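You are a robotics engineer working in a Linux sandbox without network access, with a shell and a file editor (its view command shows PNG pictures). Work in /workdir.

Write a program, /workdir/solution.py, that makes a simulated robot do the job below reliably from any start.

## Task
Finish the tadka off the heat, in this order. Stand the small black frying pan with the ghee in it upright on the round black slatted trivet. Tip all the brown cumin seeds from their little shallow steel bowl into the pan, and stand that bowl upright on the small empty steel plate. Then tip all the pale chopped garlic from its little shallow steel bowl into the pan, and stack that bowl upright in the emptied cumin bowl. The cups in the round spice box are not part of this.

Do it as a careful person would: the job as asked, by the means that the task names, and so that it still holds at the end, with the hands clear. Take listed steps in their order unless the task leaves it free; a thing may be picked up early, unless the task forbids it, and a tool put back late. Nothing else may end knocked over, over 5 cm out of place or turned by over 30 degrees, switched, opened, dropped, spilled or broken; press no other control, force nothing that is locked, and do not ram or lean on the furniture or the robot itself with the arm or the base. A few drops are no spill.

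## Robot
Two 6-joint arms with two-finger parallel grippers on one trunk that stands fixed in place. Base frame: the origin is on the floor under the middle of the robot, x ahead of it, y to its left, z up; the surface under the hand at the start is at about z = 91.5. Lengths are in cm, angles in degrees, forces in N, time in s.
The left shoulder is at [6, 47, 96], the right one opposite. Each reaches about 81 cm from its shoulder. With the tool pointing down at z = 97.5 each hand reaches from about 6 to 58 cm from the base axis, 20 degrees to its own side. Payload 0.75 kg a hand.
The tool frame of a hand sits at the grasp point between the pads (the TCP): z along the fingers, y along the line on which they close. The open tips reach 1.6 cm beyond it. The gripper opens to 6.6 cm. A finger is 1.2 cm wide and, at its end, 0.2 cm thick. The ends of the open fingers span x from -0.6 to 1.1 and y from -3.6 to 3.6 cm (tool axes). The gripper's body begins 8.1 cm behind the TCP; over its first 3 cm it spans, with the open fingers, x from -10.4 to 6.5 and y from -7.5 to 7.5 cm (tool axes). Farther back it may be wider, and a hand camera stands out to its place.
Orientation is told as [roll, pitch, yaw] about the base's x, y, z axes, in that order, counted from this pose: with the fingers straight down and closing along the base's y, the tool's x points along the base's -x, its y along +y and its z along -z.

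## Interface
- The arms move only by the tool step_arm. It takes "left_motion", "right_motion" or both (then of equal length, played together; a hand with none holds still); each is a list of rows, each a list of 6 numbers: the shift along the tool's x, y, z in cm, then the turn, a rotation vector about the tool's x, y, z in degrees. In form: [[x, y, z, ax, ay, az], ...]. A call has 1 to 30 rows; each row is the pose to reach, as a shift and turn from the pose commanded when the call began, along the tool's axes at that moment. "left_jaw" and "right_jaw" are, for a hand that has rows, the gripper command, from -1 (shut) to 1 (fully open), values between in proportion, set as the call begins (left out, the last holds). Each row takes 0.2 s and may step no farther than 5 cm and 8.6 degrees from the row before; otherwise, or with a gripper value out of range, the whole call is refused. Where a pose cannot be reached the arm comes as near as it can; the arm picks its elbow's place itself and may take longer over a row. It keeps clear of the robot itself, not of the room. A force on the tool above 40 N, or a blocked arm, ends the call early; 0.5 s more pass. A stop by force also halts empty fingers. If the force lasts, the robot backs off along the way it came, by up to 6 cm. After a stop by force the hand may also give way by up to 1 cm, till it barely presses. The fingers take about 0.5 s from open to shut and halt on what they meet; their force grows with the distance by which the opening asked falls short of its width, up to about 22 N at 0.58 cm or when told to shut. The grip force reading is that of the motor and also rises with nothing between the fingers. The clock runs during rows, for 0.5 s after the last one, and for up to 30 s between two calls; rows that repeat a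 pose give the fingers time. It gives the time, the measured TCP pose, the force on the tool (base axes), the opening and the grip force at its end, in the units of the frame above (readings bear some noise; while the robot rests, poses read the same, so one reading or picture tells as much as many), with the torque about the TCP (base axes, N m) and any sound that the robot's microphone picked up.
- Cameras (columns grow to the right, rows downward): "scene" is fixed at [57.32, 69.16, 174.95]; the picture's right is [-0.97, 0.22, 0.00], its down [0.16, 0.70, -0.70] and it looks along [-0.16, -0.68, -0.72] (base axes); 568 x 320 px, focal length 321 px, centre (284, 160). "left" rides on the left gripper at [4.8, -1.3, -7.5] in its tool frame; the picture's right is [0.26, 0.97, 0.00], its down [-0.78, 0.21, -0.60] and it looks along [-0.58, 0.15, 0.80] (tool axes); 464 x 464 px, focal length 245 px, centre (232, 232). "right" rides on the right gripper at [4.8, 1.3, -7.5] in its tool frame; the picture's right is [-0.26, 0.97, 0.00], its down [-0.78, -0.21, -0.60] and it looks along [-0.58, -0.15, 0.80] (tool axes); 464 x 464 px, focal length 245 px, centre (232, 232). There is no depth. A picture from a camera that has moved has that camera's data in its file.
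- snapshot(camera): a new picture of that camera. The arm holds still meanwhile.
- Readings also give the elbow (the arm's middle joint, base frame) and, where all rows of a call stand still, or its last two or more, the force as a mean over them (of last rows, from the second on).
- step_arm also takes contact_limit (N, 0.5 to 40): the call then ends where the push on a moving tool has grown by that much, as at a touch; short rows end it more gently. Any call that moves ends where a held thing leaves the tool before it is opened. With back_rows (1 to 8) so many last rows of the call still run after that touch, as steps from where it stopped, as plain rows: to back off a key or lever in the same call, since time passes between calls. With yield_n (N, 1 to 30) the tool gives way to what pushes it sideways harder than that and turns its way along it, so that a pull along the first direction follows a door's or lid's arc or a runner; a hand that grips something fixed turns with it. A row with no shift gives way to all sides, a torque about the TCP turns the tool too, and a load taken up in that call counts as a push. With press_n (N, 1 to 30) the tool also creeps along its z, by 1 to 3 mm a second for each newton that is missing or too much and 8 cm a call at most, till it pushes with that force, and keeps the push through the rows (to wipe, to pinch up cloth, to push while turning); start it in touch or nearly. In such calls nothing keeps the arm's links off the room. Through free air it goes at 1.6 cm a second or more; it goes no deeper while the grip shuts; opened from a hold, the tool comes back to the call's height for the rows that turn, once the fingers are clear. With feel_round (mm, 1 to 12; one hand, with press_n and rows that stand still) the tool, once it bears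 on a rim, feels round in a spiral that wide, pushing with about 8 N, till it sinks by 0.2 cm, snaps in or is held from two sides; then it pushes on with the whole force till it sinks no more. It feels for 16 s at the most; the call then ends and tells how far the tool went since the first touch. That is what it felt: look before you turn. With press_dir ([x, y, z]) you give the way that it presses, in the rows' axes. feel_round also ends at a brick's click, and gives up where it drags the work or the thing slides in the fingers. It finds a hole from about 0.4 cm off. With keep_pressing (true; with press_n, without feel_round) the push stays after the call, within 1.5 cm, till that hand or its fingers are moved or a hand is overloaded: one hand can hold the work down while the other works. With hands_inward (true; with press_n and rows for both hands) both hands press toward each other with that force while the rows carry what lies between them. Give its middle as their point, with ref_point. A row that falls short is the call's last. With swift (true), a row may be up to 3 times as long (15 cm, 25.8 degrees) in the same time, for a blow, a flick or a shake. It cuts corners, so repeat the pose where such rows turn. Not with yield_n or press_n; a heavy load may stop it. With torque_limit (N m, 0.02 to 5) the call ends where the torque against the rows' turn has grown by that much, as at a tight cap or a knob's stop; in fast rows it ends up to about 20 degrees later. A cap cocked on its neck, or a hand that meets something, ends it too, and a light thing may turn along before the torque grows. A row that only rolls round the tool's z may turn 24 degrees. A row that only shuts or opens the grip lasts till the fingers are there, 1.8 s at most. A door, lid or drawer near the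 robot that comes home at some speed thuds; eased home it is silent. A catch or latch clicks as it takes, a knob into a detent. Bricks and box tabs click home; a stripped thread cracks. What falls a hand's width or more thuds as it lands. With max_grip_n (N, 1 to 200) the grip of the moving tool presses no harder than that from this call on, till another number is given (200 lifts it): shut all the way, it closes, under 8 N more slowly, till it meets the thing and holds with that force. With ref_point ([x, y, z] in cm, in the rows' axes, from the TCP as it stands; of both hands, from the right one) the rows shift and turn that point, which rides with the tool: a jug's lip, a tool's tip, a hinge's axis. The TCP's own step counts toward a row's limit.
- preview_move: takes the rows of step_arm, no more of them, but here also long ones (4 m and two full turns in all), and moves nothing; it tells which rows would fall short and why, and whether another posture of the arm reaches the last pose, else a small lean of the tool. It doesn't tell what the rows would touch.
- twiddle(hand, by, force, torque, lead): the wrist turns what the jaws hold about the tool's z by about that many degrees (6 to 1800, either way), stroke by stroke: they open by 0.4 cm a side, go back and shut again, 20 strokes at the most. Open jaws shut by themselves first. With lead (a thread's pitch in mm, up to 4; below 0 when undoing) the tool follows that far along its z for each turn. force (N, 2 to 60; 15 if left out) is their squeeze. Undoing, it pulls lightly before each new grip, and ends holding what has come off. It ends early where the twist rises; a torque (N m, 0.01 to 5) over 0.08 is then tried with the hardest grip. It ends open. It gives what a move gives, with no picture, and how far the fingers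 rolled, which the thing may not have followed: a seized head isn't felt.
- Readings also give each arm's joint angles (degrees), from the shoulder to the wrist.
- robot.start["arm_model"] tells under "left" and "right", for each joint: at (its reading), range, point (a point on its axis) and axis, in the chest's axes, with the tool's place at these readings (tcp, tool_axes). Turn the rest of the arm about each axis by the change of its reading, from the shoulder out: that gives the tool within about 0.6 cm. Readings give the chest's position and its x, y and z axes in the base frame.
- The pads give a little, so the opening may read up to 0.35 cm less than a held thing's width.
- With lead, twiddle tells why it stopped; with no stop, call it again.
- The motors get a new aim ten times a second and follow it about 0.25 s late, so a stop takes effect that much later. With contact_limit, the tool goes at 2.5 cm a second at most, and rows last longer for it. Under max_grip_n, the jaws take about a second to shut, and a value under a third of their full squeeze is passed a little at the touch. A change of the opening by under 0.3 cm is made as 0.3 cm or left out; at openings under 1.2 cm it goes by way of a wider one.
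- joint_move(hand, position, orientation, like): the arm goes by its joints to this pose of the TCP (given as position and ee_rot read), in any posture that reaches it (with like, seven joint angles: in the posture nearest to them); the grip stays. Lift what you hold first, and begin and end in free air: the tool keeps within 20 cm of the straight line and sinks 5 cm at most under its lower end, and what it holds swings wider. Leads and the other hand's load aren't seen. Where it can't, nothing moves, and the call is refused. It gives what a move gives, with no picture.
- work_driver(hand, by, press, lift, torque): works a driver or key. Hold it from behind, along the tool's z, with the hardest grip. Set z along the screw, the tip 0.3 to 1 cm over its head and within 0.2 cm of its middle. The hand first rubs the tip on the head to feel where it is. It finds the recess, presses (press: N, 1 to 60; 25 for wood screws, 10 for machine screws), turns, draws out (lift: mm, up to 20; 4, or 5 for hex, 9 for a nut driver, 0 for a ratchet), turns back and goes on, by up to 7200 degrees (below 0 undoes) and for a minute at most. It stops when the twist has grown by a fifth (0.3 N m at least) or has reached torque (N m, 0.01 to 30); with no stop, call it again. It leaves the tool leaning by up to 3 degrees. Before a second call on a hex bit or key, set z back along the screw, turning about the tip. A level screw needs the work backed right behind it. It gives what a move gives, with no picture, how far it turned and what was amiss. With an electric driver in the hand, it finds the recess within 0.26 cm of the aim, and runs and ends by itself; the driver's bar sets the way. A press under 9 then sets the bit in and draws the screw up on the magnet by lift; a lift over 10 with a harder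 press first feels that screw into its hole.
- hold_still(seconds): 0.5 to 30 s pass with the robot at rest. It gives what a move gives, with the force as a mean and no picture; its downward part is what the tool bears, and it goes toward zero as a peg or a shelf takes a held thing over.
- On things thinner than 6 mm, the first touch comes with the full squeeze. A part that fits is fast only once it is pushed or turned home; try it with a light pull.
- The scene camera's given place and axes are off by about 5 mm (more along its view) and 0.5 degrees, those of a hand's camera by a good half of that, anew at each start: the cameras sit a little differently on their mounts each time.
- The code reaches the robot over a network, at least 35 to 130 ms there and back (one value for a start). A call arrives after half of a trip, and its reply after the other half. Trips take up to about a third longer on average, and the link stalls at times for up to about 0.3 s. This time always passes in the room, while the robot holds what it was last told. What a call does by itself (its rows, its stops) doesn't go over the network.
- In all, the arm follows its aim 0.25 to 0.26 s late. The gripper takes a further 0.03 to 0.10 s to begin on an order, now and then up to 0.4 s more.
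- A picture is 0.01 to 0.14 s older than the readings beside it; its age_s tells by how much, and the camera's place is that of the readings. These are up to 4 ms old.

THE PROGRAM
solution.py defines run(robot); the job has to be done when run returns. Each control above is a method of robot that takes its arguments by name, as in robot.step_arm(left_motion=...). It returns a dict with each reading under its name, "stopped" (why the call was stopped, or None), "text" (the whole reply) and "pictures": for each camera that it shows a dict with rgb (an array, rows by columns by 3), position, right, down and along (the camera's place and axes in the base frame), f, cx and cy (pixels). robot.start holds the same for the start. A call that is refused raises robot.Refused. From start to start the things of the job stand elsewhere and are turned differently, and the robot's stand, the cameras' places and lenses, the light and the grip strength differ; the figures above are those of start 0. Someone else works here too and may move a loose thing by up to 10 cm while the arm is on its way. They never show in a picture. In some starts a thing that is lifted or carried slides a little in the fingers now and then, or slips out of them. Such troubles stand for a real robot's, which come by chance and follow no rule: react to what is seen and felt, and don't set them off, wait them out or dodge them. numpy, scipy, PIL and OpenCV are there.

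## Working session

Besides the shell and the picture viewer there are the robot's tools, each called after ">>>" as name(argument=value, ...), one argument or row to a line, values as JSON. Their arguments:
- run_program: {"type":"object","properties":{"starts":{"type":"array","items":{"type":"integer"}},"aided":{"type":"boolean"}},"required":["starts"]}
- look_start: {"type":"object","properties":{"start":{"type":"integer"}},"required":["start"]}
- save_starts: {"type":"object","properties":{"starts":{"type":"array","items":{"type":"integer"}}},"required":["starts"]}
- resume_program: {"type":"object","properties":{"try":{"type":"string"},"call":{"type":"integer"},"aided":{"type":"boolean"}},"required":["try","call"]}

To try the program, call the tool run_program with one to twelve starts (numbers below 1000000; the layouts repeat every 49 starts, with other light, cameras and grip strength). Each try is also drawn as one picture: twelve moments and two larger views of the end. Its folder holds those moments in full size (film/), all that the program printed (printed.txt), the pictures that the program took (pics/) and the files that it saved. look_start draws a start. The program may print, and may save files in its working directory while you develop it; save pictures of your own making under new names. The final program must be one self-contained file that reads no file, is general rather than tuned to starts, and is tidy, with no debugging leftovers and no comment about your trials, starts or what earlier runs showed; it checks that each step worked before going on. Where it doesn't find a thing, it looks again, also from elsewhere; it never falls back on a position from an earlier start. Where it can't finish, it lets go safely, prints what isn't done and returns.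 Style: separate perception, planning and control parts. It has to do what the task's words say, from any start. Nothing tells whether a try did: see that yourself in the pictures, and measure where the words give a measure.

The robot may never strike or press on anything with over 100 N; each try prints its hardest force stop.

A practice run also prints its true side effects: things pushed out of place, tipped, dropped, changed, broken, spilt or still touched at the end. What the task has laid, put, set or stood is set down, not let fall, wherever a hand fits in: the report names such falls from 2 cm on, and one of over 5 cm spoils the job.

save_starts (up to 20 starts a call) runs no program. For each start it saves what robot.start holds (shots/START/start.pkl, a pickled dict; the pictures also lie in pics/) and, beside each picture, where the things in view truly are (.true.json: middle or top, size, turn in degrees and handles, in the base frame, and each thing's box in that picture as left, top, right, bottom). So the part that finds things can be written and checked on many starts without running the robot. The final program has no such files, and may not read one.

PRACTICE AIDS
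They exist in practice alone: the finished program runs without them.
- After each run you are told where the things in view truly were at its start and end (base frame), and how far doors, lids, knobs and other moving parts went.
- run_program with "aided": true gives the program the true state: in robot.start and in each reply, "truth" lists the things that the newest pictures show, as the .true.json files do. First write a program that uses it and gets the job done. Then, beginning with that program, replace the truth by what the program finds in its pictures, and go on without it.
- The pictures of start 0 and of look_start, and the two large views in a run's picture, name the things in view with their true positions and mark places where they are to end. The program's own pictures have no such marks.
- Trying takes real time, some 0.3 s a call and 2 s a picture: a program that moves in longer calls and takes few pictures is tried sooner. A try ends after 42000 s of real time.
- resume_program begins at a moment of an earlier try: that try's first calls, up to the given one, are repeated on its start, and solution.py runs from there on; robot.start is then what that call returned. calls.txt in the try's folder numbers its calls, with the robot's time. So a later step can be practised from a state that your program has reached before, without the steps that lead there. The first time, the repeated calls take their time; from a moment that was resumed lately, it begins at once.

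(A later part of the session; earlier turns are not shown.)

>>> run_program(
  starts=[1,23,26,34],
  aided=true,
)

```text
start 1: the program ran to its end; ended at 461 s after 314 calls; force stops 5, the hardest at 57 N; side effects: none; picture: runs/017_start1/film.png
truly, at the start (base frame, cm): small frying pan middle [62.2, 19.3, 95.7], turned 96.0 degrees; trivet middle [31.4, 15.6, 92.4], turned -122.0 degrees; cumin bowl middle [43.4, -31.6, 92.6], turned -60.0 degrees; chilli plate middle [34.6, -15.6, 92.3], turned 171.0 degrees; garlic bowl middle [40.5, 35.6, 92.6], turned -20.0 degrees; front left knob middle [53.1, 42.2, 93.2], turned to 0.0 degrees (shut 0.0, open 180.0); back left knob middle [53.1, 35.7, 93.2], turned to 0.0 degrees (shut 0.0, open 180.0); garam masala cup middle [56.8, -55.1, 93.7], turned -90.0 degrees; back right knob middle [53.1, 29.2, 93.2], turned to 0.0 degrees (shut 0.0, open 180.0); measuring teaspoon middle [57.0, -37.1, 91.7], turned -152.0 degrees; quarter teaspoon middle [56.0, -32.1, 91.6], turned -158.0 degrees; ground coriander cup middle [61.1, -50.4, 93.7], turned -90.0 degrees; salt cup middle [58.7, -61.2, 93.7], turned -90.0 degrees; front right knob middle [53.1, 22.7, 93.2], turned to 0.0 degrees (shut 0.0, open 180.0); spare spice cup middle [63.0, -56.5, 93.7], turned -90.0 degrees; round spice box middle [63.0, -56.5, 94.3], turned -90.0 degrees
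truly, at the end (base frame, cm): small frying pan middle [26.6, 22.3, 95.8], turned 115.0 degrees; trivet middle [31.4, 15.6, 92.4], turned -122.0 degrees; cumin bowl middle [34.2, -15.5, 93.0], turned -16.0 degrees; chilli plate middle [34.6, -15.6, 92.3], turned 171.0 degrees; garlic bowl middle [41.3, 36.9, 92.6], turned 12.0 degrees; front left knob middle [53.1, 42.2, 93.2], turned to 0.0 degrees (shut 0.0, open 180.0); back left knob middle [53.1, 35.7, 93.2], turned to 0.0 degrees (shut 0.0, open 180.0); garam masala cup middle [56.8, -55.1, 93.7], turned -90.0 degrees; back right knob middle [53.1, 29.2, 93.2], turned to 0.0 degrees (shut 0.0, open 180.0); measuring teaspoon middle [57.0, -37.1, 91.7], turned -152.0 degrees; quarter teaspoon middle [56.0, -32.1, 91.6], turned -158.0 degrees; ground coriander cup middle [61.1, -50.4, 93.7], turned -90.0 degrees; salt cup middle [58.7, -61.2, 93.7], turned -90.0 degrees; front right knob middle [53.1, 22.7, 93.2], turned to 0.0 degrees (shut 0.0, open 180.0); spare spice cup middle [63.0, -56.5, 93.7], turned -90.0 degrees; round spice box middle [63.0, -56.5, 94.3], turned -90.0 degrees
truly, parts that move: front left knob turns from 0 (shut) to 180 (open) degrees: 0 at the start, 0 to 0 on the way, 0 at the end; back left knob turns from 0 (shut) to 180 (open) degrees: 0 at the start, 0 to 0 on the way, 0 at the end; back right knob turns from 0 (shut) to 180 (open) degrees: 0 at the start, 0 to 0 on the way, 0 at the end; front right knob turns from 0 (shut) to 180 (open) degrees: 0 at the start, 0 to 0 on the way, 0 at the end; front right coil turns from 0 (shut) to 100 (open) degrees: -0 at the start, -0 to -0 on the way, -0 at the end; back right coil turns from 0 (shut) to 100 (open) degrees: -0 at the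 start, -0 to -0 on the way, -0 at the end; front left coil turns from 0 (shut) to 100 (open) degrees: -0 at the start, -0 to -0 on the way, -0 at the end; top right drawer unit pan drawer slides from 0 (shut) to 475 (open) mm: 0 at the start, 0 to 0 on the way, 0 at the end
Setback: the trivet is not where it was
Setback: the left arm was stopped: stopped in row 6 (left hand): the force on the tool passed its limit at 50 N (the readings are from after the stop); the commanded pose is now the measured one
Setback: the left arm was stopped: stopped in row 6 (left hand): the force on the tool passed its limit at 46 N (the readings are from after the stop); the commanded pose is now the measured one
Setback: the left arm was stopped: stopped in row 6 (left hand): the force on the tool passed its limit at 48 N (the readings are from after the stop); the commanded pose is now the measured one
Setback: the left arm was stopped: stopped in row 2 (left hand): the force on the tool passed its limit at 57 N (the readings are from after the stop); the commanded pose is now the measured one
Setback: the left arm was stopped: stopped in row 3 (left hand): the force on the tool passed its limit at 46 N (the readings are from after the stop); the commanded pose is now the measured one
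Not done: tip the garlic into the pan
Not done: stack the garlic bowl in the cumin bowl

start 23: the program ran to its end; ended at 298 s after 199 calls; force stops 0; side effects: none; picture: runs/017_start23/film.png
truly, at the start (base frame, cm): small frying pan middle [62.2, 24.3, 95.7], turned 96.0 degrees; trivet middle [34.5, 11.0, 92.4], turned 50.0 degrees; cumin bowl middle [41.8, -17.2, 92.6], turned 119.0 degrees; chilli plate middle [28.0, -13.5, 92.3], turned -93.0 degrees; garlic bowl middle [40.6, 43.8, 92.6], turned 63.0 degrees; garam masala cup middle [56.8, -50.1, 93.7], turned -90.0 degrees; salt cup middle [58.7, -56.2, 93.7], turned -90.0 degrees; front right knob middle [53.1, 27.7, 93.2], turned to 0.0 degrees (shut 0.0, open 180.0); ground coriander cup middle [61.1, -45.4, 93.7], turned -90.0 degrees; back right knob middle [53.1, 34.2, 93.2], turned to 0.0 degrees (shut 0.0, open 180.0); measuring teaspoon middle [57.0, -32.1, 91.7], turned -152.0 degrees; spare spice cup middle [63.0, -51.5, 93.7], turned -90.0 degrees; round spice box middle [63.0, -51.5, 94.3], turned -90.0 degrees; quarter teaspoon middle [56.0, -27.1, 91.6], turned -158.0 degrees; top right drawer unit pan drawer middle [45.1, -48.0, 77.8], slid to 0.0 (shut 0.0, open 47.5); back left knob middle [53.1, 40.7, 93.2], turned to 0.0 degrees (shut 0.0, open 180.0)
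truly, at the end (base frame, cm): small frying pan middle [32.3, 17.2, 95.8], turned 98.0 degrees; trivet middle [34.7, 10.9, 92.4], turned 50.0 degrees; cumin bowl middle [27.8, -13.3, 93.0], turned 112.0 degrees; chilli plate middle [28.0, -13.5, 92.3], turned -93.0 degrees; garlic bowl middle [27.8, -13.4, 94.6], turned -6.0 degrees; garam masala cup middle [56.8, -50.1, 93.7], turned -90.0 degrees; salt cup middle [58.7, -56.2, 93.7], turned -90.0 degrees; ground coriander cup middle [61.1, -45.4, 93.7], turned -90.0 degrees; front right knob middle [53.1, 27.7, 93.2], turned to 0.0 degrees (shut 0.0, open 180.0); measuring teaspoon middle [57.0, -32.1, 91.7], turned -152.0 degrees; spare spice cup middle [63.0, -51.5, 93.7], turned -90.0 degrees; back right knob middle [53.1, 34.2, 93.2], turned to 0.0 degrees (shut 0.0, open 180.0); round spice box middle [63.0, -51.5, 94.3], turned -90.0 degrees; quarter teaspoon middle [56.0, -27.1, 91.6], turned -158.0 degrees; top right drawer unit pan drawer middle [45.1, -48.0, 77.8], slid to 0.0 (shut 0.0, open 47.5); back left knob middle [53.1, 40.7, 93.2], turned to 0.0 degrees (shut 0.0, open 180.0)
truly, parts that move: front right knob turns from 0 (shut) to 180 (open) degrees: 0 at the start, 0 to 0 on the way, 0 at the end; back right knob turns from 0 (shut) to 180 (open) degrees: 0 at the start, 0 to 0 on the way, 0 at the end; top right drawer unit pan drawer slides from 0 (shut) to 475 (open) mm: 0 at the start, 0 to 0 on the way, 0 at the end; back left knob turns from 0 (shut) to 180 (open) degrees: 0 at the start, 0 to 0 on the way, 0 at the end; front left knob turns from 0 (shut) to 180 (open) degrees: 0 at the start, 0 to 0 on the way, 0 at the end; front left coil turns from 0 (shut) to 100 (open) degrees: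 -0 at the start, -0 to -0 on the way, -0 at the end; front right coil turns from 0 (shut) to 100 (open) degrees: -0 at the start, -0 to -0 on the way, -0 at the end; back right coil turns from 0 (shut) to 100 (open) degrees: -0 at the start, -0 to -0 on the way, -0 at the end
Setback: the trivet is not where it was

start 26: the program ran to its end; ended at 614 s after 413 calls; force stops 0; side effects: none; picture: runs/017_start26/film.png
truly, at the start (base frame, cm): small frying pan middle [67.2, 19.3, 95.7], turned 96.0 degrees; trivet middle [39.4, 14.0, 92.4], turned 59.0 degrees; cumin bowl middle [44.3, -35.6, 92.6], turned -39.0 degrees; chilli plate middle [44.3, -12.8, 92.3], turned 114.0 degrees; garlic bowl middle [39.6, 36.2, 92.6], turned -100.0 degrees; front left knob middle [58.1, 42.2, 93.2], turned to 0.0 degrees (shut 0.0, open 180.0); back left knob middle [58.1, 35.7, 93.2], turned to 0.0 degrees (shut 0.0, open 180.0); garam masala cup middle [61.8, -55.1, 93.7], turned -90.0 degrees; back right knob middle [58.1, 29.2, 93.2], turned to 0.0 degrees (shut 0.0, open 180.0); measuring teaspoon middle [62.0, -37.1, 91.7], turned -152.0 degrees; quarter teaspoon middle [61.0, -32.1, 91.6], turned -158.0 degrees; ground coriander cup middle [66.1, -50.4, 93.7], turned -90.0 degrees; salt cup middle [63.7, -61.2, 93.7], turned -90.0 degrees; front right knob middle [58.1, 22.7, 93.2], turned to 0.0 degrees (shut 0.0, open 180.0); top right drawer unit pan drawer middle [50.1, -53.0, 77.8], slid to 0.0 (shut 0.0, open 47.5)
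truly, at the end (base frame, cm): small frying pan middle [35.6, 19.6, 95.8], turned 130.0 degrees; trivet middle [39.4, 14.0, 92.4], turned 59.0 degrees; cumin bowl middle [43.3, -12.5, 93.0], turned -16.0 degrees; chilli plate middle [44.3, -12.8, 92.3], turned 114.0 degrees; garlic bowl middle [43.4, -12.4, 94.7], turned -150.0 degrees; front left knob middle [58.1, 42.2, 93.2], turned to 0.0 degrees (shut 0.0, open 180.0); back left knob middle [58.1, 35.7, 93.2], turned to 0.0 degrees (shut 0.0, open 180.0); back right knob middle [58.1, 29.2, 93.2], turned to 0.0 degrees (shut 0.0, open 180.0); garam masala cup middle [61.8, -55.1, 93.7], turned -90.0 degrees; front right knob middle [58.1, 22.7, 93.2], turned to 0.1 degrees (shut 0.0, open 180.0); measuring teaspoon middle [62.0, -37.1, 91.7], turned -152.0 degrees; quarter teaspoon middle [61.0, -32.1, 91.6], turned -158.0 degrees; ground coriander cup middle [66.1, -50.4, 93.7], turned -90.0 degrees; salt cup middle [63.7, -61.2, 93.7], turned -90.0 degrees
truly, parts that move: front left knob turns from 0 (shut) to 180 (open) degrees: 0 at the start, 0 to 0 on the way, 0 at the end; back left knob turns from 0 (shut) to 180 (open) degrees: 0 at the start, 0 to 0 on the way, 0 at the end; back right knob turns from 0 (shut) to 180 (open) degrees: 0 at the start, 0 to 0 on the way, 0 at the end; front right knob turns from 0 (shut) to 180 (open) degrees: 0 at the start, 0 to 0.1 on the way, 0.1 at the end; top right drawer unit pan drawer slides from 0 (shut) to 475 (open) mm: 0 at the start, 0 to 0 on the way, 0 at the end; front left coil turns from 0 (shut) to 100 (open) degrees: -0 at the start, -0 to -0 on the way, -0 at the end; front right coil turns from 0 (shut) to 100 (open) degrees: -0 at the start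, -0 to -0 on the way, -0 at the end; back right coil turns from 0 (shut) to 100 (open) degrees: -0 at the start, -0 to -0 on the way, -0 at the end
Setback: the trivet is not where it was
Setback: the trivet is not where it was
Setback: the garlic bowl does not stand on the middle of the cumin bowl
Setback: the garlic bowl is not where it was
Setback: the garlic bowl is not where it was
Setback: the garlic bowl is not where it was
Not done: find the things
Not done: stack the garlic bowl in the cumin bowl

start 34: the program ran to its end; ended at 641 s after 335 calls; force stops 0; side effects: none; picture: runs/017_start34/film.png
truly, at the start (base frame, cm): small frying pan middle [62.2, 19.3, 95.7], turned 95.0 degrees; trivet middle [28.6, -2.0, 92.4], turned 92.0 degrees; cumin bowl middle [46.0, -31.5, 92.6], turned 100.0 degrees; chilli plate middle [29.7, -22.0, 92.3], turned -172.0 degrees; garlic bowl middle [30.0, 18.3, 92.6], turned 11.0 degrees; front left knob middle [53.1, 42.2, 93.2], turned to 0.0 degrees (shut 0.0, open 180.0); back left knob middle [53.1, 35.7, 93.2], turned to 0.0 degrees (shut 0.0, open 180.0); back right knob middle [53.1, 29.2, 93.2], turned to 0.0 degrees (shut 0.0, open 180.0); front right knob middle [53.1, 22.7, 93.2], turned to 0.0 degrees (shut 0.0, open 180.0); dal pot middle [66.5, 53.5, 97.6], turned -28.0 degrees; front left coil middle [66.5, 53.7, 92.8], turned to -0.0 degrees (shut 0.0, open 100.0); large drip bowl middle [66.5, 53.5, 90.8], turned -90.0 degrees
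truly, at the end (base frame, cm): small frying pan middle [33.3, 3.2, 95.8], turned 29.0 degrees; trivet middle [28.6, -2.0, 92.4], turned 92.0 degrees; cumin bowl middle [28.7, -21.4, 93.0], turned 127.0 degrees; chilli plate middle [29.7, -22.0, 92.3], turned -172.0 degrees; garlic bowl middle [29.0, -21.5, 94.7], turned -33.0 degrees; front left knob middle [53.1, 42.2, 93.2], turned to 0.0 degrees (shut 0.0, open 180.0); back left knob middle [53.1, 35.7, 93.2], turned to 0.0 degrees (shut 0.0, open 180.0); back right knob middle [53.1, 29.2, 93.2], turned to 0.0 degrees (shut 0.0, open 180.0); front right knob middle [53.1, 22.7, 93.2], turned to 0.0 degrees (shut 0.0, open 180.0); dal pot middle [66.5, 53.5, 97.6], turned -28.0 degrees; front left coil middle [66.5, 53.7, 92.8], turned to -0.0 degrees (shut 0.0, open 100.0)
truly, parts that move: front left knob turns from 0 (shut) to 180 (open) degrees: 0 at the start, 0 to 0 on the way, 0 at the end; back left knob turns from 0 (shut) to 180 (open) degrees: 0 at the start, 0 to 0 on the way, 0 at the end; back right knob turns from 0 (shut) to 180 (open) degrees: 0 at the start, 0 to 0 on the way, 0 at the end; front right knob turns from 0 (shut) to 180 (open) degrees: 0 at the start, 0 to 0 on the way, 0 at the end; front left coil turns from 0 (shut) to 100 (open) degrees: -0 at the start, -0 to -0 on the way, -0 at the end; front right coil turns from 0 (shut) to 100 (open) degrees: -0 at the start, -0 to -0 on the way, -0 at the end; back right coil turns from 0 (shut) to 100 (open) degrees: -0 at the start, -0 to -0 on the way, -0 at the end; right pan cupboard door turns from 0 (shut) to 108 (open) degrees: 0 at the start, 0 to 0 on the way, 0 at the end
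Setback: the trivet is not where it was
Setback: no place to pass the garlic bowl on
Setback: the garlic bowl does not stand on the middle of the cumin bowl
Setback: the garlic bowl is not in the hand
Setback: the garlic bowl is not where it was
Setback: not found: garlic bowl
Setback: not found: garlic bowl
Setback: not found: garlic bowl
Not done: find the things
Not done: stack the garlic bowl in the cumin bowl
```

```bash
cd /workdir
cut -c1-165 runs/017_start1/dev.txt | awk 'NR>12' | grep -v "^ *sight #.*moved 0\.[0-4]" | awk '/tip cumin/{s=1} /tip garlic/{s=0} !s' | head -75
```

```text
   = [61.8 11.9 96.4]@90 skew [-4.7  2.6  5.3] h -0.95 bias [-0.42  1.06]
  shut gap 1.84
  match 1.57  grip #9 [-0.13  0.03 -1.61] [  0.  -10.9   0. ] gap 1.82 at [61.89 11.93 98.83] tilt 11 true [ 62.91  12.9  100.3 ] yaw 97.0 tilt 8
  . l [42.3 22.4 99.3] err [-0.   -0.32  1.45] slack 3.0  None
  match 1.59  grip #10 [-0.1  -0.04 -2.14] [  1.  -14.1   0.1] gap 1.82 at [42.27 13.96 99.94] tilt 3 true [ 44.43  14.91 100.7 ] yaw 98.0 tilt 2
  none #10 trivet [30.17 15.24 93.3 ] [2.  2.  1.3]
  none #10 trivet [30.17 15.24 93.3 ] [12.  12.   1.8]
  !! the trivet is not where it was
 39 recover
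  46 set_down [61.8 11.9 96.4]@90
   lowered to [-0.13  0.01  0.05]
   release true [63.54 13.33 97.  ] yaw 99.0 tilt 4
   ends p [63.53 13.11 96.4 ] yaw 98.0 tilt 0 c [ 43.4 -31.6  93.7] yaw -60.0 tilt 0 g [40.5 35.6 93.7] yaw -20.0 tilt 0
 . l [ 30.   47.  116.8] err [-0.1   0.06  1.41] slack 1.4  None
 65 move_pan
  65 inspect left trivet  (17.0,12.0,7.0)
   sight #12 trivet [32.3 15.5 93.2]@0 moved 2.3 vis 85 true [31.4 15.6 93.3] yaw -122.0 tilt 0
   sight #13 trivet [31.7 15.7 93.1]@0 moved 0.6 vis 81 true [31.4 15.6 93.3] yaw -122.0 tilt 0
   sight #14 trivet [31.3 15.5 93.4]@0 moved 0.5 vis 81 true [31.4 15.6 93.3] yaw -122.0 tilt 0
   hand_error [-1.4  0.5 -7.3] disagree 0.04
   = [30.9 15.3 93.3]@0 skew [-6.3  2.7 -2. ] h -0.98 bias [-0.79  0.99]
  79 inspect left pan  (14.0,9.5,5.0)
   sight #15 pan [61.8 12.8 94.9]@93 moved 0.9 vis 94 true [63.53 13.11 96.4 ] yaw 98.0 tilt 0
   sight #17 pan [62.5 12.2 96.9]@96 moved 0.5 vis 67 true [63.53 13.11 96.4 ] yaw 98.0 tilt 0
   hand_error [ 4.8  3.6 -0.1] disagree 0.12
   = [63.2 12.1 96.4]@96 skew [-1.4  6.2 -2.4] h -0.82 bias [-0.79  0.99]
  105 inspect left pan  (14.0,9.5,5.0)
   sight #18 pan [64.4 12.1 96.1]@112 moved 1.5 vis 100 true [63.57 13.25 96.4 ] yaw 110.0 tilt 0
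   hand_error [-3.3 -3.  -1. ] disagree 0.01
   = [63.3 12.3 95.9]@112 skew [-4.9  3.2 -3.2] h -0.78 bias [-0.79  0.99]
  shut gap 1.72
  match 1.26  grip #21 [-0.15 -0.03 -1.87] [ -5.  -12.1   0. ] gap 1.72 at [63.53 12.22 98.03] tilt 13 true [ 63.59  13.23 100.3 ] yaw 112.0 tilt 0
  match 1.39  grip #22 [-0.17 -0.3  -3.35] [ -6.8 -18.2   0.1] gap 1.72 at [43.08 13.94 98.87] tilt 6 true [ 43.79  15.43 101.  ] yaw 112.0 tilt 5
  sight #22 trivet [28.9 15.3 93.5]@0 moved 2.1 vis 25 true [31.4 15.6 93.3] yaw -122.0 tilt 0
  match 1.40  grip #23 [-0.13 -0.31 -3.19] [ -7.3 -17.9  -0. ] gap 1.72 at [ 40.61  14.22 100.59] tilt 1 true [ 41.59  15.93 102.2 ] yaw 112.0 tilt 10
  sight #23 trivet [27.9 14.6 92.6]@0 moved 1.2 vis 27 true [31.4 15.6 93.3] yaw -122.0 tilt 0
  match 1.39  grip #24 [-0.15 -0.32 -3.26] [ -7.3 -18.1  -0. ] gap 1.72 at [ 39.89  13.83 100.34] tilt 0 true [ 40.79  15.43 101.3 ] yaw 112.0 tilt 10
  134 aim_at trivet
   match 1.41   grip #25 [-0.17 -0.31 -3.29] [ -7.1 -18.2   0. ] gap 1.72 at [ 28.16  14.6  100.35] tilt 1 true [ 28.87  15.95 101.3 ] yaw 110.0 tilt 10
   = [28.9 15.2 93.3]@0
  134 set_down [28.9 15.2 96.6]@107
   lowered to [-0.19  0.28 -0.07]
   release true [29.78 16.89 97.9 ] yaw 111.0 tilt 10
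   ends p [29.41 16.27 96.5 ] yaw 115.0 tilt 0 c [ 43.4 -31.6  93.7] yaw -60.0 tilt 0 g [40.5 35.6 93.7] yaw -20.0 tilt 0
  sight #26 pan [29.3 15.8 96. ]@112 moved 0.6 vis 94 true [29.41 16.27 96.5 ] yaw 115.0 tilt 0
  sight #26 trivet [31.1 15.1 93. ]@0 moved 2.1 vis 56 true [31.4 15.6 93.3] yaw -122.0 tilt 0
 329 tip garlic bowl
  337 take (left,1) garlic bowl
   337 inspect left garlic bowl  (14.0,9.0,4.2)
    sight #53 garlic bowl [42.3 38.  93.5]@0 moved 3.1 vis 100 true [40.5 35.6 93.7] yaw -20.0 tilt 0
    sight #54 garlic bowl [42.8 36.  93.7]@0 moved 2.1 vis 100 true [40.5 35.6 93.7] yaw -20.0 tilt 0
    sight #55 garlic bowl [42.1 36.5 92.8]@0 moved 0.9 vis 85 true [40.5 35.6 93.7] yaw -20.0 tilt 0
    hand_error [  3.9 -11.3  -3.6] disagree 0.10
    = [41.1 35.6 93.7]@0 skew [ 2.8 -5.3 -4.8] h -2.47 bias [-1.8   0.62]
   >> stopped in row 6 (left hand): the force on the tool passed its limit at 50 N (the readings are from after the stop); the commanded pose is now the measured one
   !! the left arm was stopped: stopped in row 6 (left hand): the force on the tool passed its limit at 50 N (the readings are from after the stop); the commanded po
  !! the left arm was stopped: stopped in row 6 (left hand): the force on the tool passed its limit at 50 N (the readings are from after the stop); the commanded pos
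 353 recover
 353 tip garlic bowl
  360 take (left,1) garlic bowl
   360 inspect left garlic bowl  (14.0,9.0,4.2)
    sight #57 garlic bowl [41.7 35.5 93.4]@0 moved 0.6 vis 100 true [40.4 35.6 93.7] yaw -19.0 tilt 0
    hand_error [-0.1  0.3  3.3] disagree 0.12
    = [41.4 35.7 93.7]@0 skew [ 2.6 -5.1 -1.5] h -2.44 bias [-1.8   0.62]
   >> stopped in row 6 (left hand): the force on the tool passed its limit at 46 N (the readings are from after the stop); the commanded pose is now the measured one
   !! the left arm was stopped: stopped in row 6 (left hand): the force on the tool passed its limit at 46 N (the readings are from after the stop); the commanded po
  !! the left arm was stopped: stopped in row 6 (left hand): the force on the tool passed its limit at 46 N (the readings are from after the stop); the commanded pos
 376 recover
 376 tip garlic bowl
  383 take (left,1) garlic bowl
   383 inspect left garlic bowl  (14.0,9.0,4.2)
    sight #61 garlic bowl [42.4 37.8 92.3]@0 moved 2.3 vis 100 true [41.6 37.4 93.7] yaw -2.0 tilt 0
    sight #63 garlic bowl [42.5 36.9 94.7]@0 moved 0.6 vis 85 true [41.4 37.4 93.8] yaw -2.0 tilt 2
    hand_error [-1.7 -3.1  0.7] disagree 0.14
    = [42.4 36.8 93.7]@0 skew [ 0.9 -8.1 -0.9] h -2.49 bias [-1.8   0.62]
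```

```bash
cd /workdir; for s in 23 26 34; do echo == $s; grep -E "trivet|!!" runs/017_start$s/dev.txt | grep -v inspect | cut -c1-130 | grep -E "none|vis [0-5]|!!" | uniq | head -12; done; grep -A14 "set_down" runs/017_start26/dev.txt | tail -22 | cut -c1-170
```

```text
== 23
  none #14 trivet [34.78 11.05 93.3 ] [2.  2.  1.3]
  none #14 trivet [34.78 11.05 93.3 ] [12.  12.   1.8]
  !! the trivet is not where it was
  sight #23 trivet [34.2 11.7 91.9]@0 moved 0.7 vis 15 true [34.5 11.  93.3] yaw 50.0 tilt 0
  sight #24 trivet [33.2 11.  92.9]@0 moved 1.2 vis 17 true [34.5 11.  93.3] yaw 50.0 tilt 0
  sight #25 trivet [33.  10.9 93.3]@0 moved 0.2 vis 15 true [34.5 11.  93.3] yaw 50.0 tilt 0
   none #26 trivet [33.04 10.91 93.3 ] [1.  1.  0.6]
  sight #27 trivet [35.2 11.3 94.5]@0 moved 2.2 vis 44 true [34.7 10.9 93.3] yaw 50.0 tilt 0
  sight #47 trivet [33.8 10.2 93.4]@0 moved 1.7 vis 52 true [34.7 10.9 93.3] yaw 50.0 tilt 0
== 26
  none #14 trivet [39.3  13.93 93.3 ] [2.  2.  1.3]
  none #14 trivet [39.3  13.93 93.3 ] [12.  12.   1.8]
  !! the trivet is not where it was
  sight #23 trivet [38.6 13.7 92.1]@0 moved 0.4 vis 15 true [39.4 14.  93.3] yaw 59.0 tilt 0
  none #24 trivet [38.62 13.69 93.3 ] [2.  2.  1.3]
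  none #24 trivet [38.62 13.69 93.3 ] [12.  12.   1.8]
  !! the trivet is not where it was
  sight #33 trivet [39.1 13.5 91.6]@0 moved 0.3 vis 23 true [39.4 14.  93.3] yaw 59.0 tilt 0
  sight #34 trivet [38.7 12.8 93. ]@0 moved 0.7 vis 15 true [39.4 14.  93.3] yaw 59.0 tilt 0
  !! the garlic bowl does not stand on the middle of the cumin bowl
    !! the garlic bowl is not where it was
   !! the garlic bowl is not where it was
== 34
  none #10 trivet [28.85 -2.39 93.3 ] [2.  2.  1.3]
  none #10 trivet [28.85 -2.39 93.3 ] [12.  12.   1.8]
  !! the trivet is not where it was
  sight #19 trivet [28.6 -3.5 91.9]@0 moved 1.2 vis 35 true [28.6 -2.  93.3] yaw 92.0 tilt 0
  sight #20 trivet [28.4 -3.5 93.4]@0 moved 0.2 vis 42 true [28.6 -2.  93.3] yaw 92.0 tilt 0
   !! no place to pass the garlic bowl on
  !! no place to pass the garlic bowl on
  !! the garlic bowl does not stand on the middle of the cumin bowl
   !! the garlic bowl is not in the hand
  !! the garlic bowl is not in the hand
    !! the garlic bowl is not where it was
   !! the garlic bowl is not where it was
    hand_error [-0.6 -0.4  0.3] disagree 0.02
    = [29.9  0.2 93.7]@-92 skew [1.9 3.2 2.3] h -0.82 bias [-0.18  0.48]
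   shut gap 0.48
   match 1.57   grip #71 [ 0.01  0.47 -0.05] [-0. -0. -0.] gap 0.44 at [29.36  0.1  95.58] tilt 1 true [29.7  0.1 95.6] yaw -127.0 tilt 2
  match 1.51  grip #72 [-0.06  0.47 -0.11] [0. 0. 0.] gap 0.44 at [ 49.47 -20.6  101.07] tilt 0 true [ 49.8 -20.8 101.1] yaw -148.0 tilt 3
  sight #72 cumin bowl [ 43.2 -12.4  94.1]@80 moved 0.7 vis 100 true [ 44.1 -12.6  94.1] yaw -19.0 tilt 0
--
  521 set_down [ 43.8 -12.4  95.8]@80
   lowered to [ 0.1   0.05 -0.02]
   release true [ 44.2 -12.6  95.9] yaw -148.0 tilt 3
   ends p [39.87 14.51 96.5 ] yaw 130.0 tilt 0 c [ 43.3 -12.5  94.1] yaw -16.0 tilt 0 g [ 43.4 -12.4  95.8] yaw -150.0 tilt 18
  sight #75 garlic bowl [ 42.8 -12.4  96.1]@80 moved 1.1 vis 100 true [ 43.4 -12.4  95.8] yaw -150.0 tilt 18
  sight #75 plate [ 43.7 -12.4  93. ]@0 moved 0.1 vis 85 true [ 44.3  -12.8   93.05] yaw 114.0 tilt 0
  !! the garlic bowl does not stand on the middle of the cumin bowl
 534 recover
 534 put garlic bowl
  542 take (right,1) garlic bowl
   542 inspect right garlic bowl  (14.0,9.0,4.2)
    sight #77 garlic bowl [55.5 -2.3 93.8]@0 moved 2.5 vis 83 true [ 43.4 -12.4  95.8] yaw -150.0 tilt 18
    none #78 empty bowl [55.53 -2.35 93.7 ] [2.  2.  1.3]
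    none #78 empty bowl [55.53 -2.35 93.7 ] [12.  12.   1.8]
    !! the garlic bowl is not where it was
```

```bash
cd /workdir/dev; wc -l src/*.py hook.py; cat src/50_job.py
```

```text
   15 src/00_head.py
  184 src/10_geometry.py
   53 src/15_things.py
  265 src/20_vision.py
  195 src/30_plan.py
  123 src/40_arm.py
  491 src/50_job.py
  105 hook.py
 1431 total
# ----------------------------------------------------------------------------
# Control: the job
# ----------------------------------------------------------------------------

WORKABLE = 0.8  # the least merit of a plan that is chosen freely
MOST_TRIES = 5
RIM_OPENING = 2.4
HANDLE_OPENING = 5.0
THINGS = PAN, TRIVET, PLATE, CUMIN, GARLIC
SUPPORT = {PAN: TRIVET, CUMIN: PLATE, GARLIC: CUMIN}
BASE = {PAN: TRIVET, CUMIN: PLATE, GARLIC: PLATE}
OFF_CENTRE = {PAN: 2.5, CUMIN: 3.0, GARLIC: 0.8}  # how far from the middle of its support a thing may stand
HELD_GAP = {PAN: (0.9, 2.5), CUMIN: (0.1, 0.9), GARLIC: (0.1, 0.9)}
DEEP_PINCH = 0.45  # the least gap with a bowl's curved wall well up between the pads
LAST_TILT = {CUMIN: 122.0, GARLIC: 140.0}


@dataclass
class Load:
    """A thing in a hand."""

    arm: Arm
    kind: Kind
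    grip: np.ndarray  # the tool's pose in the thing's frame
    source: np.ndarray  # the pose that it was taken from
    sense: int = 0

    @property
    def pose(self):
        return self.arm.pose @ inv(self.grip)


class Cook:
    def __init__(self, robot):
        self.robot = robot
        self.arms = [Arm(robot, "left"), Arm(robot, "right")]
        self.holds = list(itertools.product(self.arms, (1, -1)))
        self.layout, self.lost = {}, set(THINGS)
        self.emptied, self.placed = set(), set()
        self.load = None
        self.scene_bias, self.scene_places, self.overviews = np.zeros(3), {}, []

    # Looking

    def appearance(self, kind):
        return EMPTY_BOWL if kind in self.emptied else kind

    def others(self, kind):
        """Where the things stand that this one could be taken for."""
        gone = (kind, *self.lost, *([self.load.kind] if self.load else []))
        places = [origin(pose) for other, pose in self.layout.items()
                  if other not in gone and abs(other.radius - kind.radius) < 1.0]
        return [place for place in places if kind in self.lost or apart(place, origin(self.layout[kind])) > 3.5]

    def overview(self):
        """A view from the scene camera, which is also kept for finding bare counter."""
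        self.overviews.insert(0, View(self.robot.snapshot(camera="scene")["pictures"]["scene"], shift(-self.scene_bias)))
        return self.overviews[0]

    def viewpoints(self):
        """Views of the work area from ever more places, each with the arm that took it, if one did."""
        self.park()
        yield self.overview(), None
        for arm in self.arms:
            arm.travel(arm.kin.home + [60.0 * np.sign(arm.kin.shoulder[1]), 0, 0, 0, 0, 0])
        yield self.overview(), None
        for y, arm in itertools.product((26.0, 0.0), self.arms):
            self.park(but=arm)
            arm.travel(arm.kin.inverse(hover(arm.kin, [33.0, y * np.sign(arm.kin.shoulder[1]), COUNTER + 24.0])))
            yield arm.view(), arm

    def survey(self):
        """Finds the things whose place is not known."""
        views = self.viewpoints()
        while self.lost:
            view, arm = next(views, (None, None))
            if view is None:
                raise Setback("not found: " + ", ".join(kind.name for kind in self.lost))
            for kind in [kind for kind in THINGS if kind in self.lost]:
                pose = search(view, self.appearance(kind), self.others(kind))
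                if pose is None:
                    continue
                self.layout[kind] = stand(at_height(origin(pose), kind.top), yaw_of(pose))
                self.lost.remove(kind)
                if arm:
                    self.look_over(arm, kind)
                else:
                    self.scene_places[kind] = origin(pose) + self.scene_bias
        if HOB not in self.layout:
            self.layout[HOB] = shift(at_height(origin(self.layout[PAN]), HOB.top))
            self.scene_places[HOB] = origin(self.layout[HOB])
        self.placed = set(filter(self.on_support, self.placed))

    def learn_scene_bias(self, kind):
        """Shifts what only the scene camera has seen by its error on a thing that a hand has now seen."""
        if kind in self.scene_places:
            change = (self.scene_places.pop(kind) - origin(self.layout[kind]) - self.scene_bias) * [1, 1, 0]
            if norm(change) < 4.0:
                change *= 0.4 if self.scene_bias.any() else 0.8
                self.scene_bias = self.scene_bias + change
                for other in self.scene_places:
                    self.layout[other] = shift(-change) @ self.layout[other]

    def measure_grip(self, view):
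        load = self.load
        pose = find_in_grip(view, load.kind, load.arm.pose, load.pose)
        if pose is not None:
            load.grip = inv(pose) @ load.arm.pose

    def view_past_load(self):
        """A view from the hand that holds something, which is measured anew and then left out of it."""
        view = self.load.arm.view()
        self.measure_grip(view)
        view.hide_thing(self.load.kind, self.load.pose)
        return view

    def spot(self, view, kind):
        """A thing's pose as a hand's view shows it, at or near its last known place."""
        for spread in ([2.0, 2.0, 1.3], [12.0, 12.0, 1.8]):
            pose = find(view, self.appearance(kind), self.layout[kind], spread, self.others(kind),
                        handle=kind is PAN and not self.load)
            if pose is not None:
                return pose
        self.lost.add(kind)
        raise Setback(f"the {kind.name} is not where it was")

    def locate(self, arm, kind, seen):
        """Notes where a thing is, with what stands on it, and returns how far that is from where it was thought.

        Its height is known, so the height at which it is seen corrects that of the hand.
        """
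        change = origin(seen) - origin(self.layout[kind])
        arm.kin.height_error = np.clip(arm.kin.height_error + change[2], -3.5, 3.5)
        change[2] = 0.0
        self.layout[kind] = stand(origin(self.layout[kind]) + change, yaw_of(seen))
        for rider in self.placed:
            if BASE[rider] is kind:
                self.layout[rider] = shift(change) @ self.layout[rider]
        return norm(change)

    def sight(self, arm, view, kind):
        return self.locate(arm, kind, self.spot(view, kind))

    def sight_on_base(self, arm, view, kind):
        """Like `sight`, for a thing on the trivet or the plate, which tells its height better than it does itself."""
        before, seen = origin(self.layout[kind]), self.spot(view, kind)
        view.hide_thing(kind, seen)
        base = self.spot(view, BASE[kind])
        place = view.on_level(origin(seen), before[2] + origin(base)[2] - origin(self.layout[BASE[kind]])[2])
        self.locate(arm, BASE[kind], base)
        self.layout[kind] = stand(at_height(place, before[2]), yaw_of(seen))
        return apart(place, before)

    def descend(self, arm, kind, tool_pose, heights):
        """Comes down over a thing in stages and returns a sighting of it from each, or None if it is not there."""
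        sightings = []
        for height in heights:
            goal = arm.kin.within_reach(rise(height) @ tool_pose())
            if not sightings and apart(origin(goal), origin(arm.pose)) > 8.0:
                arm.travel(arm.kin.inverse(goal))
            arm.settle(goal, 0.5)
            if self.sight(arm, arm.view(), kind) > 4.0:
                return None
            sightings.append((arm.reading, apply(inv(arm.pose), origin(self.layout[kind]))))
        return sightings

    def inspect(self, arm, kind, tool_pose, heights):
        """Finds a thing from close by, and learns the errors of the hand's pose from the sightings.

        `tool_pose` gives, from the layout as it then is, the pose that the heights count from.
        """
        self.park(but=arm)
        if arm.gap < FULL_GAP - 0.3:
            arm.jaws(FULL_GAP)
        for tolerance in (0.2, 0.25, 0.35, 0.5, 0.5):
            sightings = self.descend(arm, kind, tool_pose, heights)
            if sightings:
                change, disagreement = hand_error(arm.kin, sightings)
                if disagreement < tolerance and norm(rotation_vector(arm.kin.skew @ change)) < 11.0:
                    break
        else:
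            raise Setback(f"the {kind.name} does not stay in one place")
        arm.kin.skew = arm.kin.skew @ change
        self.locate(arm, kind, stand(apply(arm.pose, sightings[-1][1]), yaw_of(self.layout[kind])))
        self.learn_scene_bias(kind)

    def look_over(self, arm, kind):
        self.inspect(arm, kind, lambda: hover(arm.kin, origin(self.layout[kind])), (17.0, 12.0, 7.0))

    def close_in(self, kind, look_pose, sight):
        """Brings the load beside a thing and looks past it, until two looks agree on where the thing is.

        `look_pose` gives the load's pose, from the layout as it then is, for a first and for a later look.
        """
        for looks in range(5):
            self.carry(look_pose(looks == 0))
            if sight(self.load.arm, self.view_past_load(), kind) < 0.9 and looks > 0:
                return self.learn_scene_bias(kind)
        raise Setback(f"the {kind.name} does not stay in one place")

    def aim_at(self, kind):
        """A last look at a thing from right over it, where the load may well hide too much of it."""
        seen = find(self.view_past_load(), kind, self.layout[kind], [1.0, 1.0, 0.6])
        if seen is not None:
            self.locate(self.load.arm, kind, seen)

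    def confirm_placed(self, arm, kind, tool_pose):
        """Looks whether a thing that has been set down stands where it belongs."""
        arm.jaws(FULL_GAP)
        arm.move(arm.kin.within_reach(tool_pose))
        view = arm.view()
        self.sight_on_base(arm, view, kind)
        if kind is GARLIC:
            place = origin(self.layout[kind])
            stray = find(view, EMPTY_BOWL, shift(at_height(place, kind.top)), [10.0, 10.0, 1.0], [place])
            if stray is not None:
                self.layout[kind] = shift(at_height(origin(stray), kind.top))
        self.check_support(kind)
        self.placed.add(kind)

    def check_support(self, kind):
        if not self.on_support(kind):
            self.placed.discard(kind)
            raise Setback(f"the {kind.name} does not stand on the middle of the {SUPPORT[kind].name}")

    def on_support(self, kind):
        return apart(origin(self.layout[kind]), origin(self.layout[SUPPORT[kind]])) < OFF_CENTRE[kind]

    # Holding and letting go

    def park(self, but=None):
        for arm in self.arms:
            if arm is not but:
                arm.travel(arm.kin.home)

    def check_load(self):
        """Raises if the hand has lost what it held."""
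        load = self.load
        least, most = HELD_GAP[load.kind]
        if not least < load.arm.gap < most:
            self.load = None
            self.layout[load.kind] = stand(at_height(origin(load.pose), load.kind.top), yaw_of(load.pose))
            raise Setback(f"the {load.kind.name} is not in the hand")

    def carry(self, goal):
        """Takes the load to a pose in free air."""
        load = self.load
        if load.kind is PAN:
            path = line(load.pose, goal, 1.5, 3.0) @ load.grip
        else:
            path = plan_carry(load.arm.kin, load.grip, load.pose, goal, self.layout, load.kind)
        load.arm.follow(path)
        self.check_load()
        load.arm.settle(goal @ load.grip, 0.3)

    def set_down(self, pose):
        """Lowers the load until it bears, lets go and lifts the hand away."""
        load, arm = self.load, self.load.arm
        arm.lower(pose @ load.grip, 0.1 if load.kind is PAN else 2.5)
        self.check_load()
        self.layout[load.kind] = stand(at_height(origin(load.pose), origin(pose)[2]), yaw_of(pose))
        arm.jaws(HANDLE_OPENING if load.kind is PAN else RIM_OPENING)
        self.load = None
        arm.lift(5.0, 0.7)

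    def recover(self):
        """Puts back whatever is still held, and gets the hands free."""
        if self.load:
            self.check_load()
            self.carry(rise(PAN_LIFT if self.load.kind is PAN else 3.0) @ self.load.source)
            self.set_down(self.load.source)
        for arm in self.arms:
            if arm.gap < 2.2:
                arm.jaws(arm.gap + 2.0)

    def let_go(self):
        """The last resort where a thing cannot be put back: sets it down on whatever is under it."""
        if self.load:
            place, kind = origin(self.load.pose), self.load.kind
            cylinders = obstacles(self.layout, kind)
            floor = cylinders[apart(cylinders, place) < cylinders[:, 3] + kind.radius, 2].max(initial=COUNTER)
            self.set_down(stand(at_height(place, floor + kind.height), yaw_of(self.load.pose)))

    # The pan

    def room_left(self, yaw):
        """The merit of fetching and tipping the bowls when the handle on the trivet points that way."""
        layout = {**self.layout, PAN: pan_on_trivet(self.layout, yaw)}
        merits = [max(self.stance(hold, origin(layout[bowl]), bowl, layout).merit for hold in self.holds)
                  for bowl in (CUMIN, GARLIC)]
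        return min(*merits, max(self.pour(hold, GARLIC, layout).merit for hold in self.holds))

    def take_pan(self, arm, room_left):
        """Grips the handle, after swinging it into reach if need be. Returns its heading on the trivet."""

        def plan():
            start, goal = plan_pan(arm.kin, self.layout, room_left).poses
            if abs(wrap(yaw_of(start) - yaw_of(self.layout[PAN]))) < 1.0:
                return start @ handle_grip(), None, yaw_of(goal)
            swing = plan_swing(arm.kin, self.layout[PAN], yaw_of(start)).poses
            return swing[0], swing, yaw_of(goal)

        for _ in range(4):
            self.inspect(arm, PAN, lambda: plan()[0], (14.0, 9.5, 5.0))
            first, swing, yaw = plan()
            arm.jaws(HANDLE_OPENING)
            arm.settle(arm.kin.within_reach(rise(4.0) @ first), 0.4)
            arm.settle(first, 0.2, 0.7)
            if swing is None:
                arm.jaws(0.0)
                self.load = Load(arm, PAN, handle_grip(), self.layout[PAN])
                self.check_load()
                return yaw
            arm.jaws(3.4)
            arm.follow(swing)
            arm.jaws(HANDLE_OPENING)
            self.layout[PAN] = arm.pose @ inv(swing_grip())
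            arm.lift(6.0)
        raise Setback("the pan's handle is out of reach")

    def move_pan(self):
        arm = min(self.arms, key=lambda a: apart(a.kin.shoulder, apply(self.layout[PAN], handle_point(19.0))))
        toward = heading(arm.kin.shoulder - origin(self.layout[TRIVET]))
        self.look_over(arm, TRIVET)
        yaw = self.take_pan(arm, {yaw: self.room_left(yaw) for yaw in toward + np.arange(-100.0, 101.0, 10.0)})
        lifted = rise(PAN_LIFT) @ self.layout[PAN]
        self.carry(lifted)
        self.measure_grip(arm.view())
        self.carry(lifted)
        self.close_in(TRIVET, lambda _: short_of(lifted, rise(PAN_LIFT) @ pan_on_trivet(self.layout, yaw)), self.sight)
        self.carry(rise(PAN_LIFT) @ pan_on_trivet(self.layout, yaw))
        self.aim_at(TRIVET)
        self.set_down(pan_on_trivet(self.layout, yaw))
        self.confirm_placed(arm, PAN, rise(11.0) @ self.layout[PAN] @ handle_grip(6.0))

    # The bowls

    def stance(self, hold, place, bowl, layout=None):
        arm, sense = hold
        return plan_stance(arm.kin, arm.bowl_grip, sense, place, layout or self.layout, bowl)

    def pour(self, hold, bowl, layout=None, further=0.0):
        arm, sense = hold
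        grip = self.load.grip if self.load else arm.bowl_grip
        return plan_pour(arm.kin, grip, sense, layout or self.layout, bowl, LAST_TILT[bowl] + further)

    def final_stance(self, hold, bowl):
        return self.stance(hold, origin(self.layout[SUPPORT[bowl]]) + RIM_OVER[SUPPORT[bowl]] * Z, bowl)

    def beside(self, kind, next_pose, far):
        load = self.load
        target = stand(origin(self.layout[kind]), yaw_of(next_pose))
        return plan_look(load.arm.kin, load.grip, target, 7.0 if far else 5.5, self.layout, load.kind).poses

    def take(self, hold, bowl):
        arm, sense = hold

        def stance():
            plan = self.stance(hold, origin(self.layout[bowl]), bowl)
            if plan.merit < -0.5:
                raise Setback(f"the {bowl.name} is out of the {arm.side} hand's reach")
            return plan.poses

        self.inspect(arm, bowl, lambda: stance() @ shift(-2.5 * X) @ arm.bowl_grip, (14.0, 9.0, 4.2))
        pose = stance()
        arm.jaws(RIM_OPENING)
        arm.settle(rise(3.5) @ pose @ arm.bowl_grip, 0.2, 1.0)
        arm.settle(pose @ arm.bowl_grip, 0.12, 0.6)
        arm.jaws(0.0)
        if 0.0 < arm.gap < DEEP_PINCH:
            arm.jaws(RIM_OPENING)
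            arm.settle(rise(-0.35) @ arm.pose, 0.12, 0.2)
            arm.jaws(0.0)
        self.load = Load(arm, bowl, arm.bowl_grip, pose, sense)
        self.check_load()
        arm.lift(2.2, 0.6)
        self.check_load()
        self.measure_grip(arm.view())

    def relay_options(self, view, bowl, givers, takers):
        start = origin(self.load.pose if self.load else self.layout[bowl])
        for place, room in zip(*relay_places(view, self.layout, bowl)):
            merits = {hold: self.stance(hold, place, bowl).merit for hold in self.holds}
            giver, taker = (max(group, key=lambda h: min(group[h], merits[h])) for group in (givers, takers))
            merit = min(givers[giver], merits[giver], merits[taker], takers[taker])
            if merit > 0:
                yield merit + 0.3 * room - 0.02 * apart(place, start), place, giver, taker

    def plan_relay(self, bowl, givers, takers):
        """The place on the counter, and the holds, by which a bowl best goes from one hand to the other.

        `givers` and `takers` map holds to the merit of what they have to do before and after.
        """
        new_views = () if self.load else (view for view, _ in self.viewpoints())
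        for view in itertools.chain(list(self.overviews), new_views):
            options = list(self.relay_options(view, bowl, givers, takers))
            if options:
                return max(options, key=lambda option: option[0])[1:]
        raise Setback(f"no place to pass the {bowl.name} on")

    def fetch(self, bowl, use):
        """Gets a bowl into a hand that can do with it what `use` rates, by way of the counter if need be."""
        if self.load:
            givers = {(self.load.arm, self.load.sense): GOOD_ENOUGH}
        else:
            self.park()
            self.overview()
            givers = {hold: self.stance(hold, origin(self.layout[bowl]), bowl).merit for hold in self.holds}
        uses = {hold: use(hold) for hold in self.holds}
        hold = max(givers, key=lambda h: min(givers[h], uses[h]))
        if min(givers[hold], uses[hold]) < min(WORKABLE, max(uses.values()), max(givers.values())):
            place, giver, hold = self.plan_relay(bowl, givers, uses)
            if not self.load:
                self.take(giver, bowl)
            pose = self.stance(giver, place, bowl).poses
            self.carry(rise(3.0) @ pose)
            self.measure_grip(giver[0].view())
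            self.set_down(pose)
        if not self.load:
            self.take(hold, bowl)
        return self.load.arm, self.load.sense

    def tip(self, bowl):
        hold = self.fetch(bowl, lambda h: self.pour(h, bowl).merit - 0.4 * (self.final_stance(h, bowl).merit < WORKABLE))
        load, arm = self.load, self.load.arm
        self.close_in(PAN, lambda first: self.beside(PAN, self.pour(hold, bowl).poses[0], first), self.sight)
        if not self.on_support(PAN):
            self.sight_on_base(arm, self.view_past_load(), PAN)
            self.check_support(PAN)
        for further in (0.0, 10.0, 20.0):
            poses = self.pour(hold, bowl, further=further).poses
            self.carry(poses[0])
            arm.follow(through(poses, 2.0, 5.0) @ load.grip)
            arm.wait(1.6)
            self.check_load()
            arm.follow(through(poses[::-1], 2.0, 7.0) @ load.grip)
            self.check_load()
            view = arm.view()
            if not holds_food(view, load.pose):
                self.emptied.add(bowl)
                return self.measure_grip(view)
        raise Setback(f"the {bowl.name} does not come empty")

    def put(self, bowl):
        hold = self.fetch(bowl, lambda h: self.final_stance(h, bowl).merit)
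        arm, support = hold[0], SUPPORT[bowl]
        self.close_in(support, lambda first: self.beside(support, self.final_stance(hold, bowl).poses, first),
                      self.sight if support is PLATE else self.sight_on_base)
        if support is CUMIN:
            self.check_support(CUMIN)
        self.carry(rise(2.6) @ self.final_stance(hold, bowl).poses)
        self.aim_at(PLATE)
        pose = self.final_stance(hold, bowl).poses
        self.set_down(pose)
        self.confirm_placed(arm, bowl, rise(6.5) @ pose @ shift(-2.5 * X) @ arm.bowl_grip)

    # The whole job

    def steps_left(self):
        steps = [(not self.lost, "find the things", self.survey),
                 (PAN in self.placed, "stand the pan on the trivet", self.move_pan),
                 (CUMIN in self.emptied, "tip the cumin into the pan", lambda: self.tip(CUMIN)),
                 (CUMIN in self.placed, "stand the cumin bowl on the plate", lambda: self.put(CUMIN)),
                 (GARLIC in self.emptied, "tip the garlic into the pan", lambda: self.tip(GARLIC)),
                 (GARLIC in self.placed, "stack the garlic bowl in the cumin bowl", lambda: self.put(GARLIC))]
        return [(name, action) for done, name, action in steps if not done]


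def succeeds(action):
    try:
        action()
    except (Setback, ValueError) as setback:
        print("Setback:", setback)
        return False
    return True


def run(robot):
    cook, tries = Cook(robot), Counter()
    while cook.steps_left():
        name, action = cook.steps_left()[0]
        tries[name] += 1
        if tries[name] > MOST_TRIES:
            break
        if not succeeds(action):
            if not any(map(succeeds, (cook.recover, cook.recover, cook.let_go))):
                break
    if not cook.load:
        succeeds(cook.park)
    for name, _ in cook.steps_left():
        print("Not done:", name)
```

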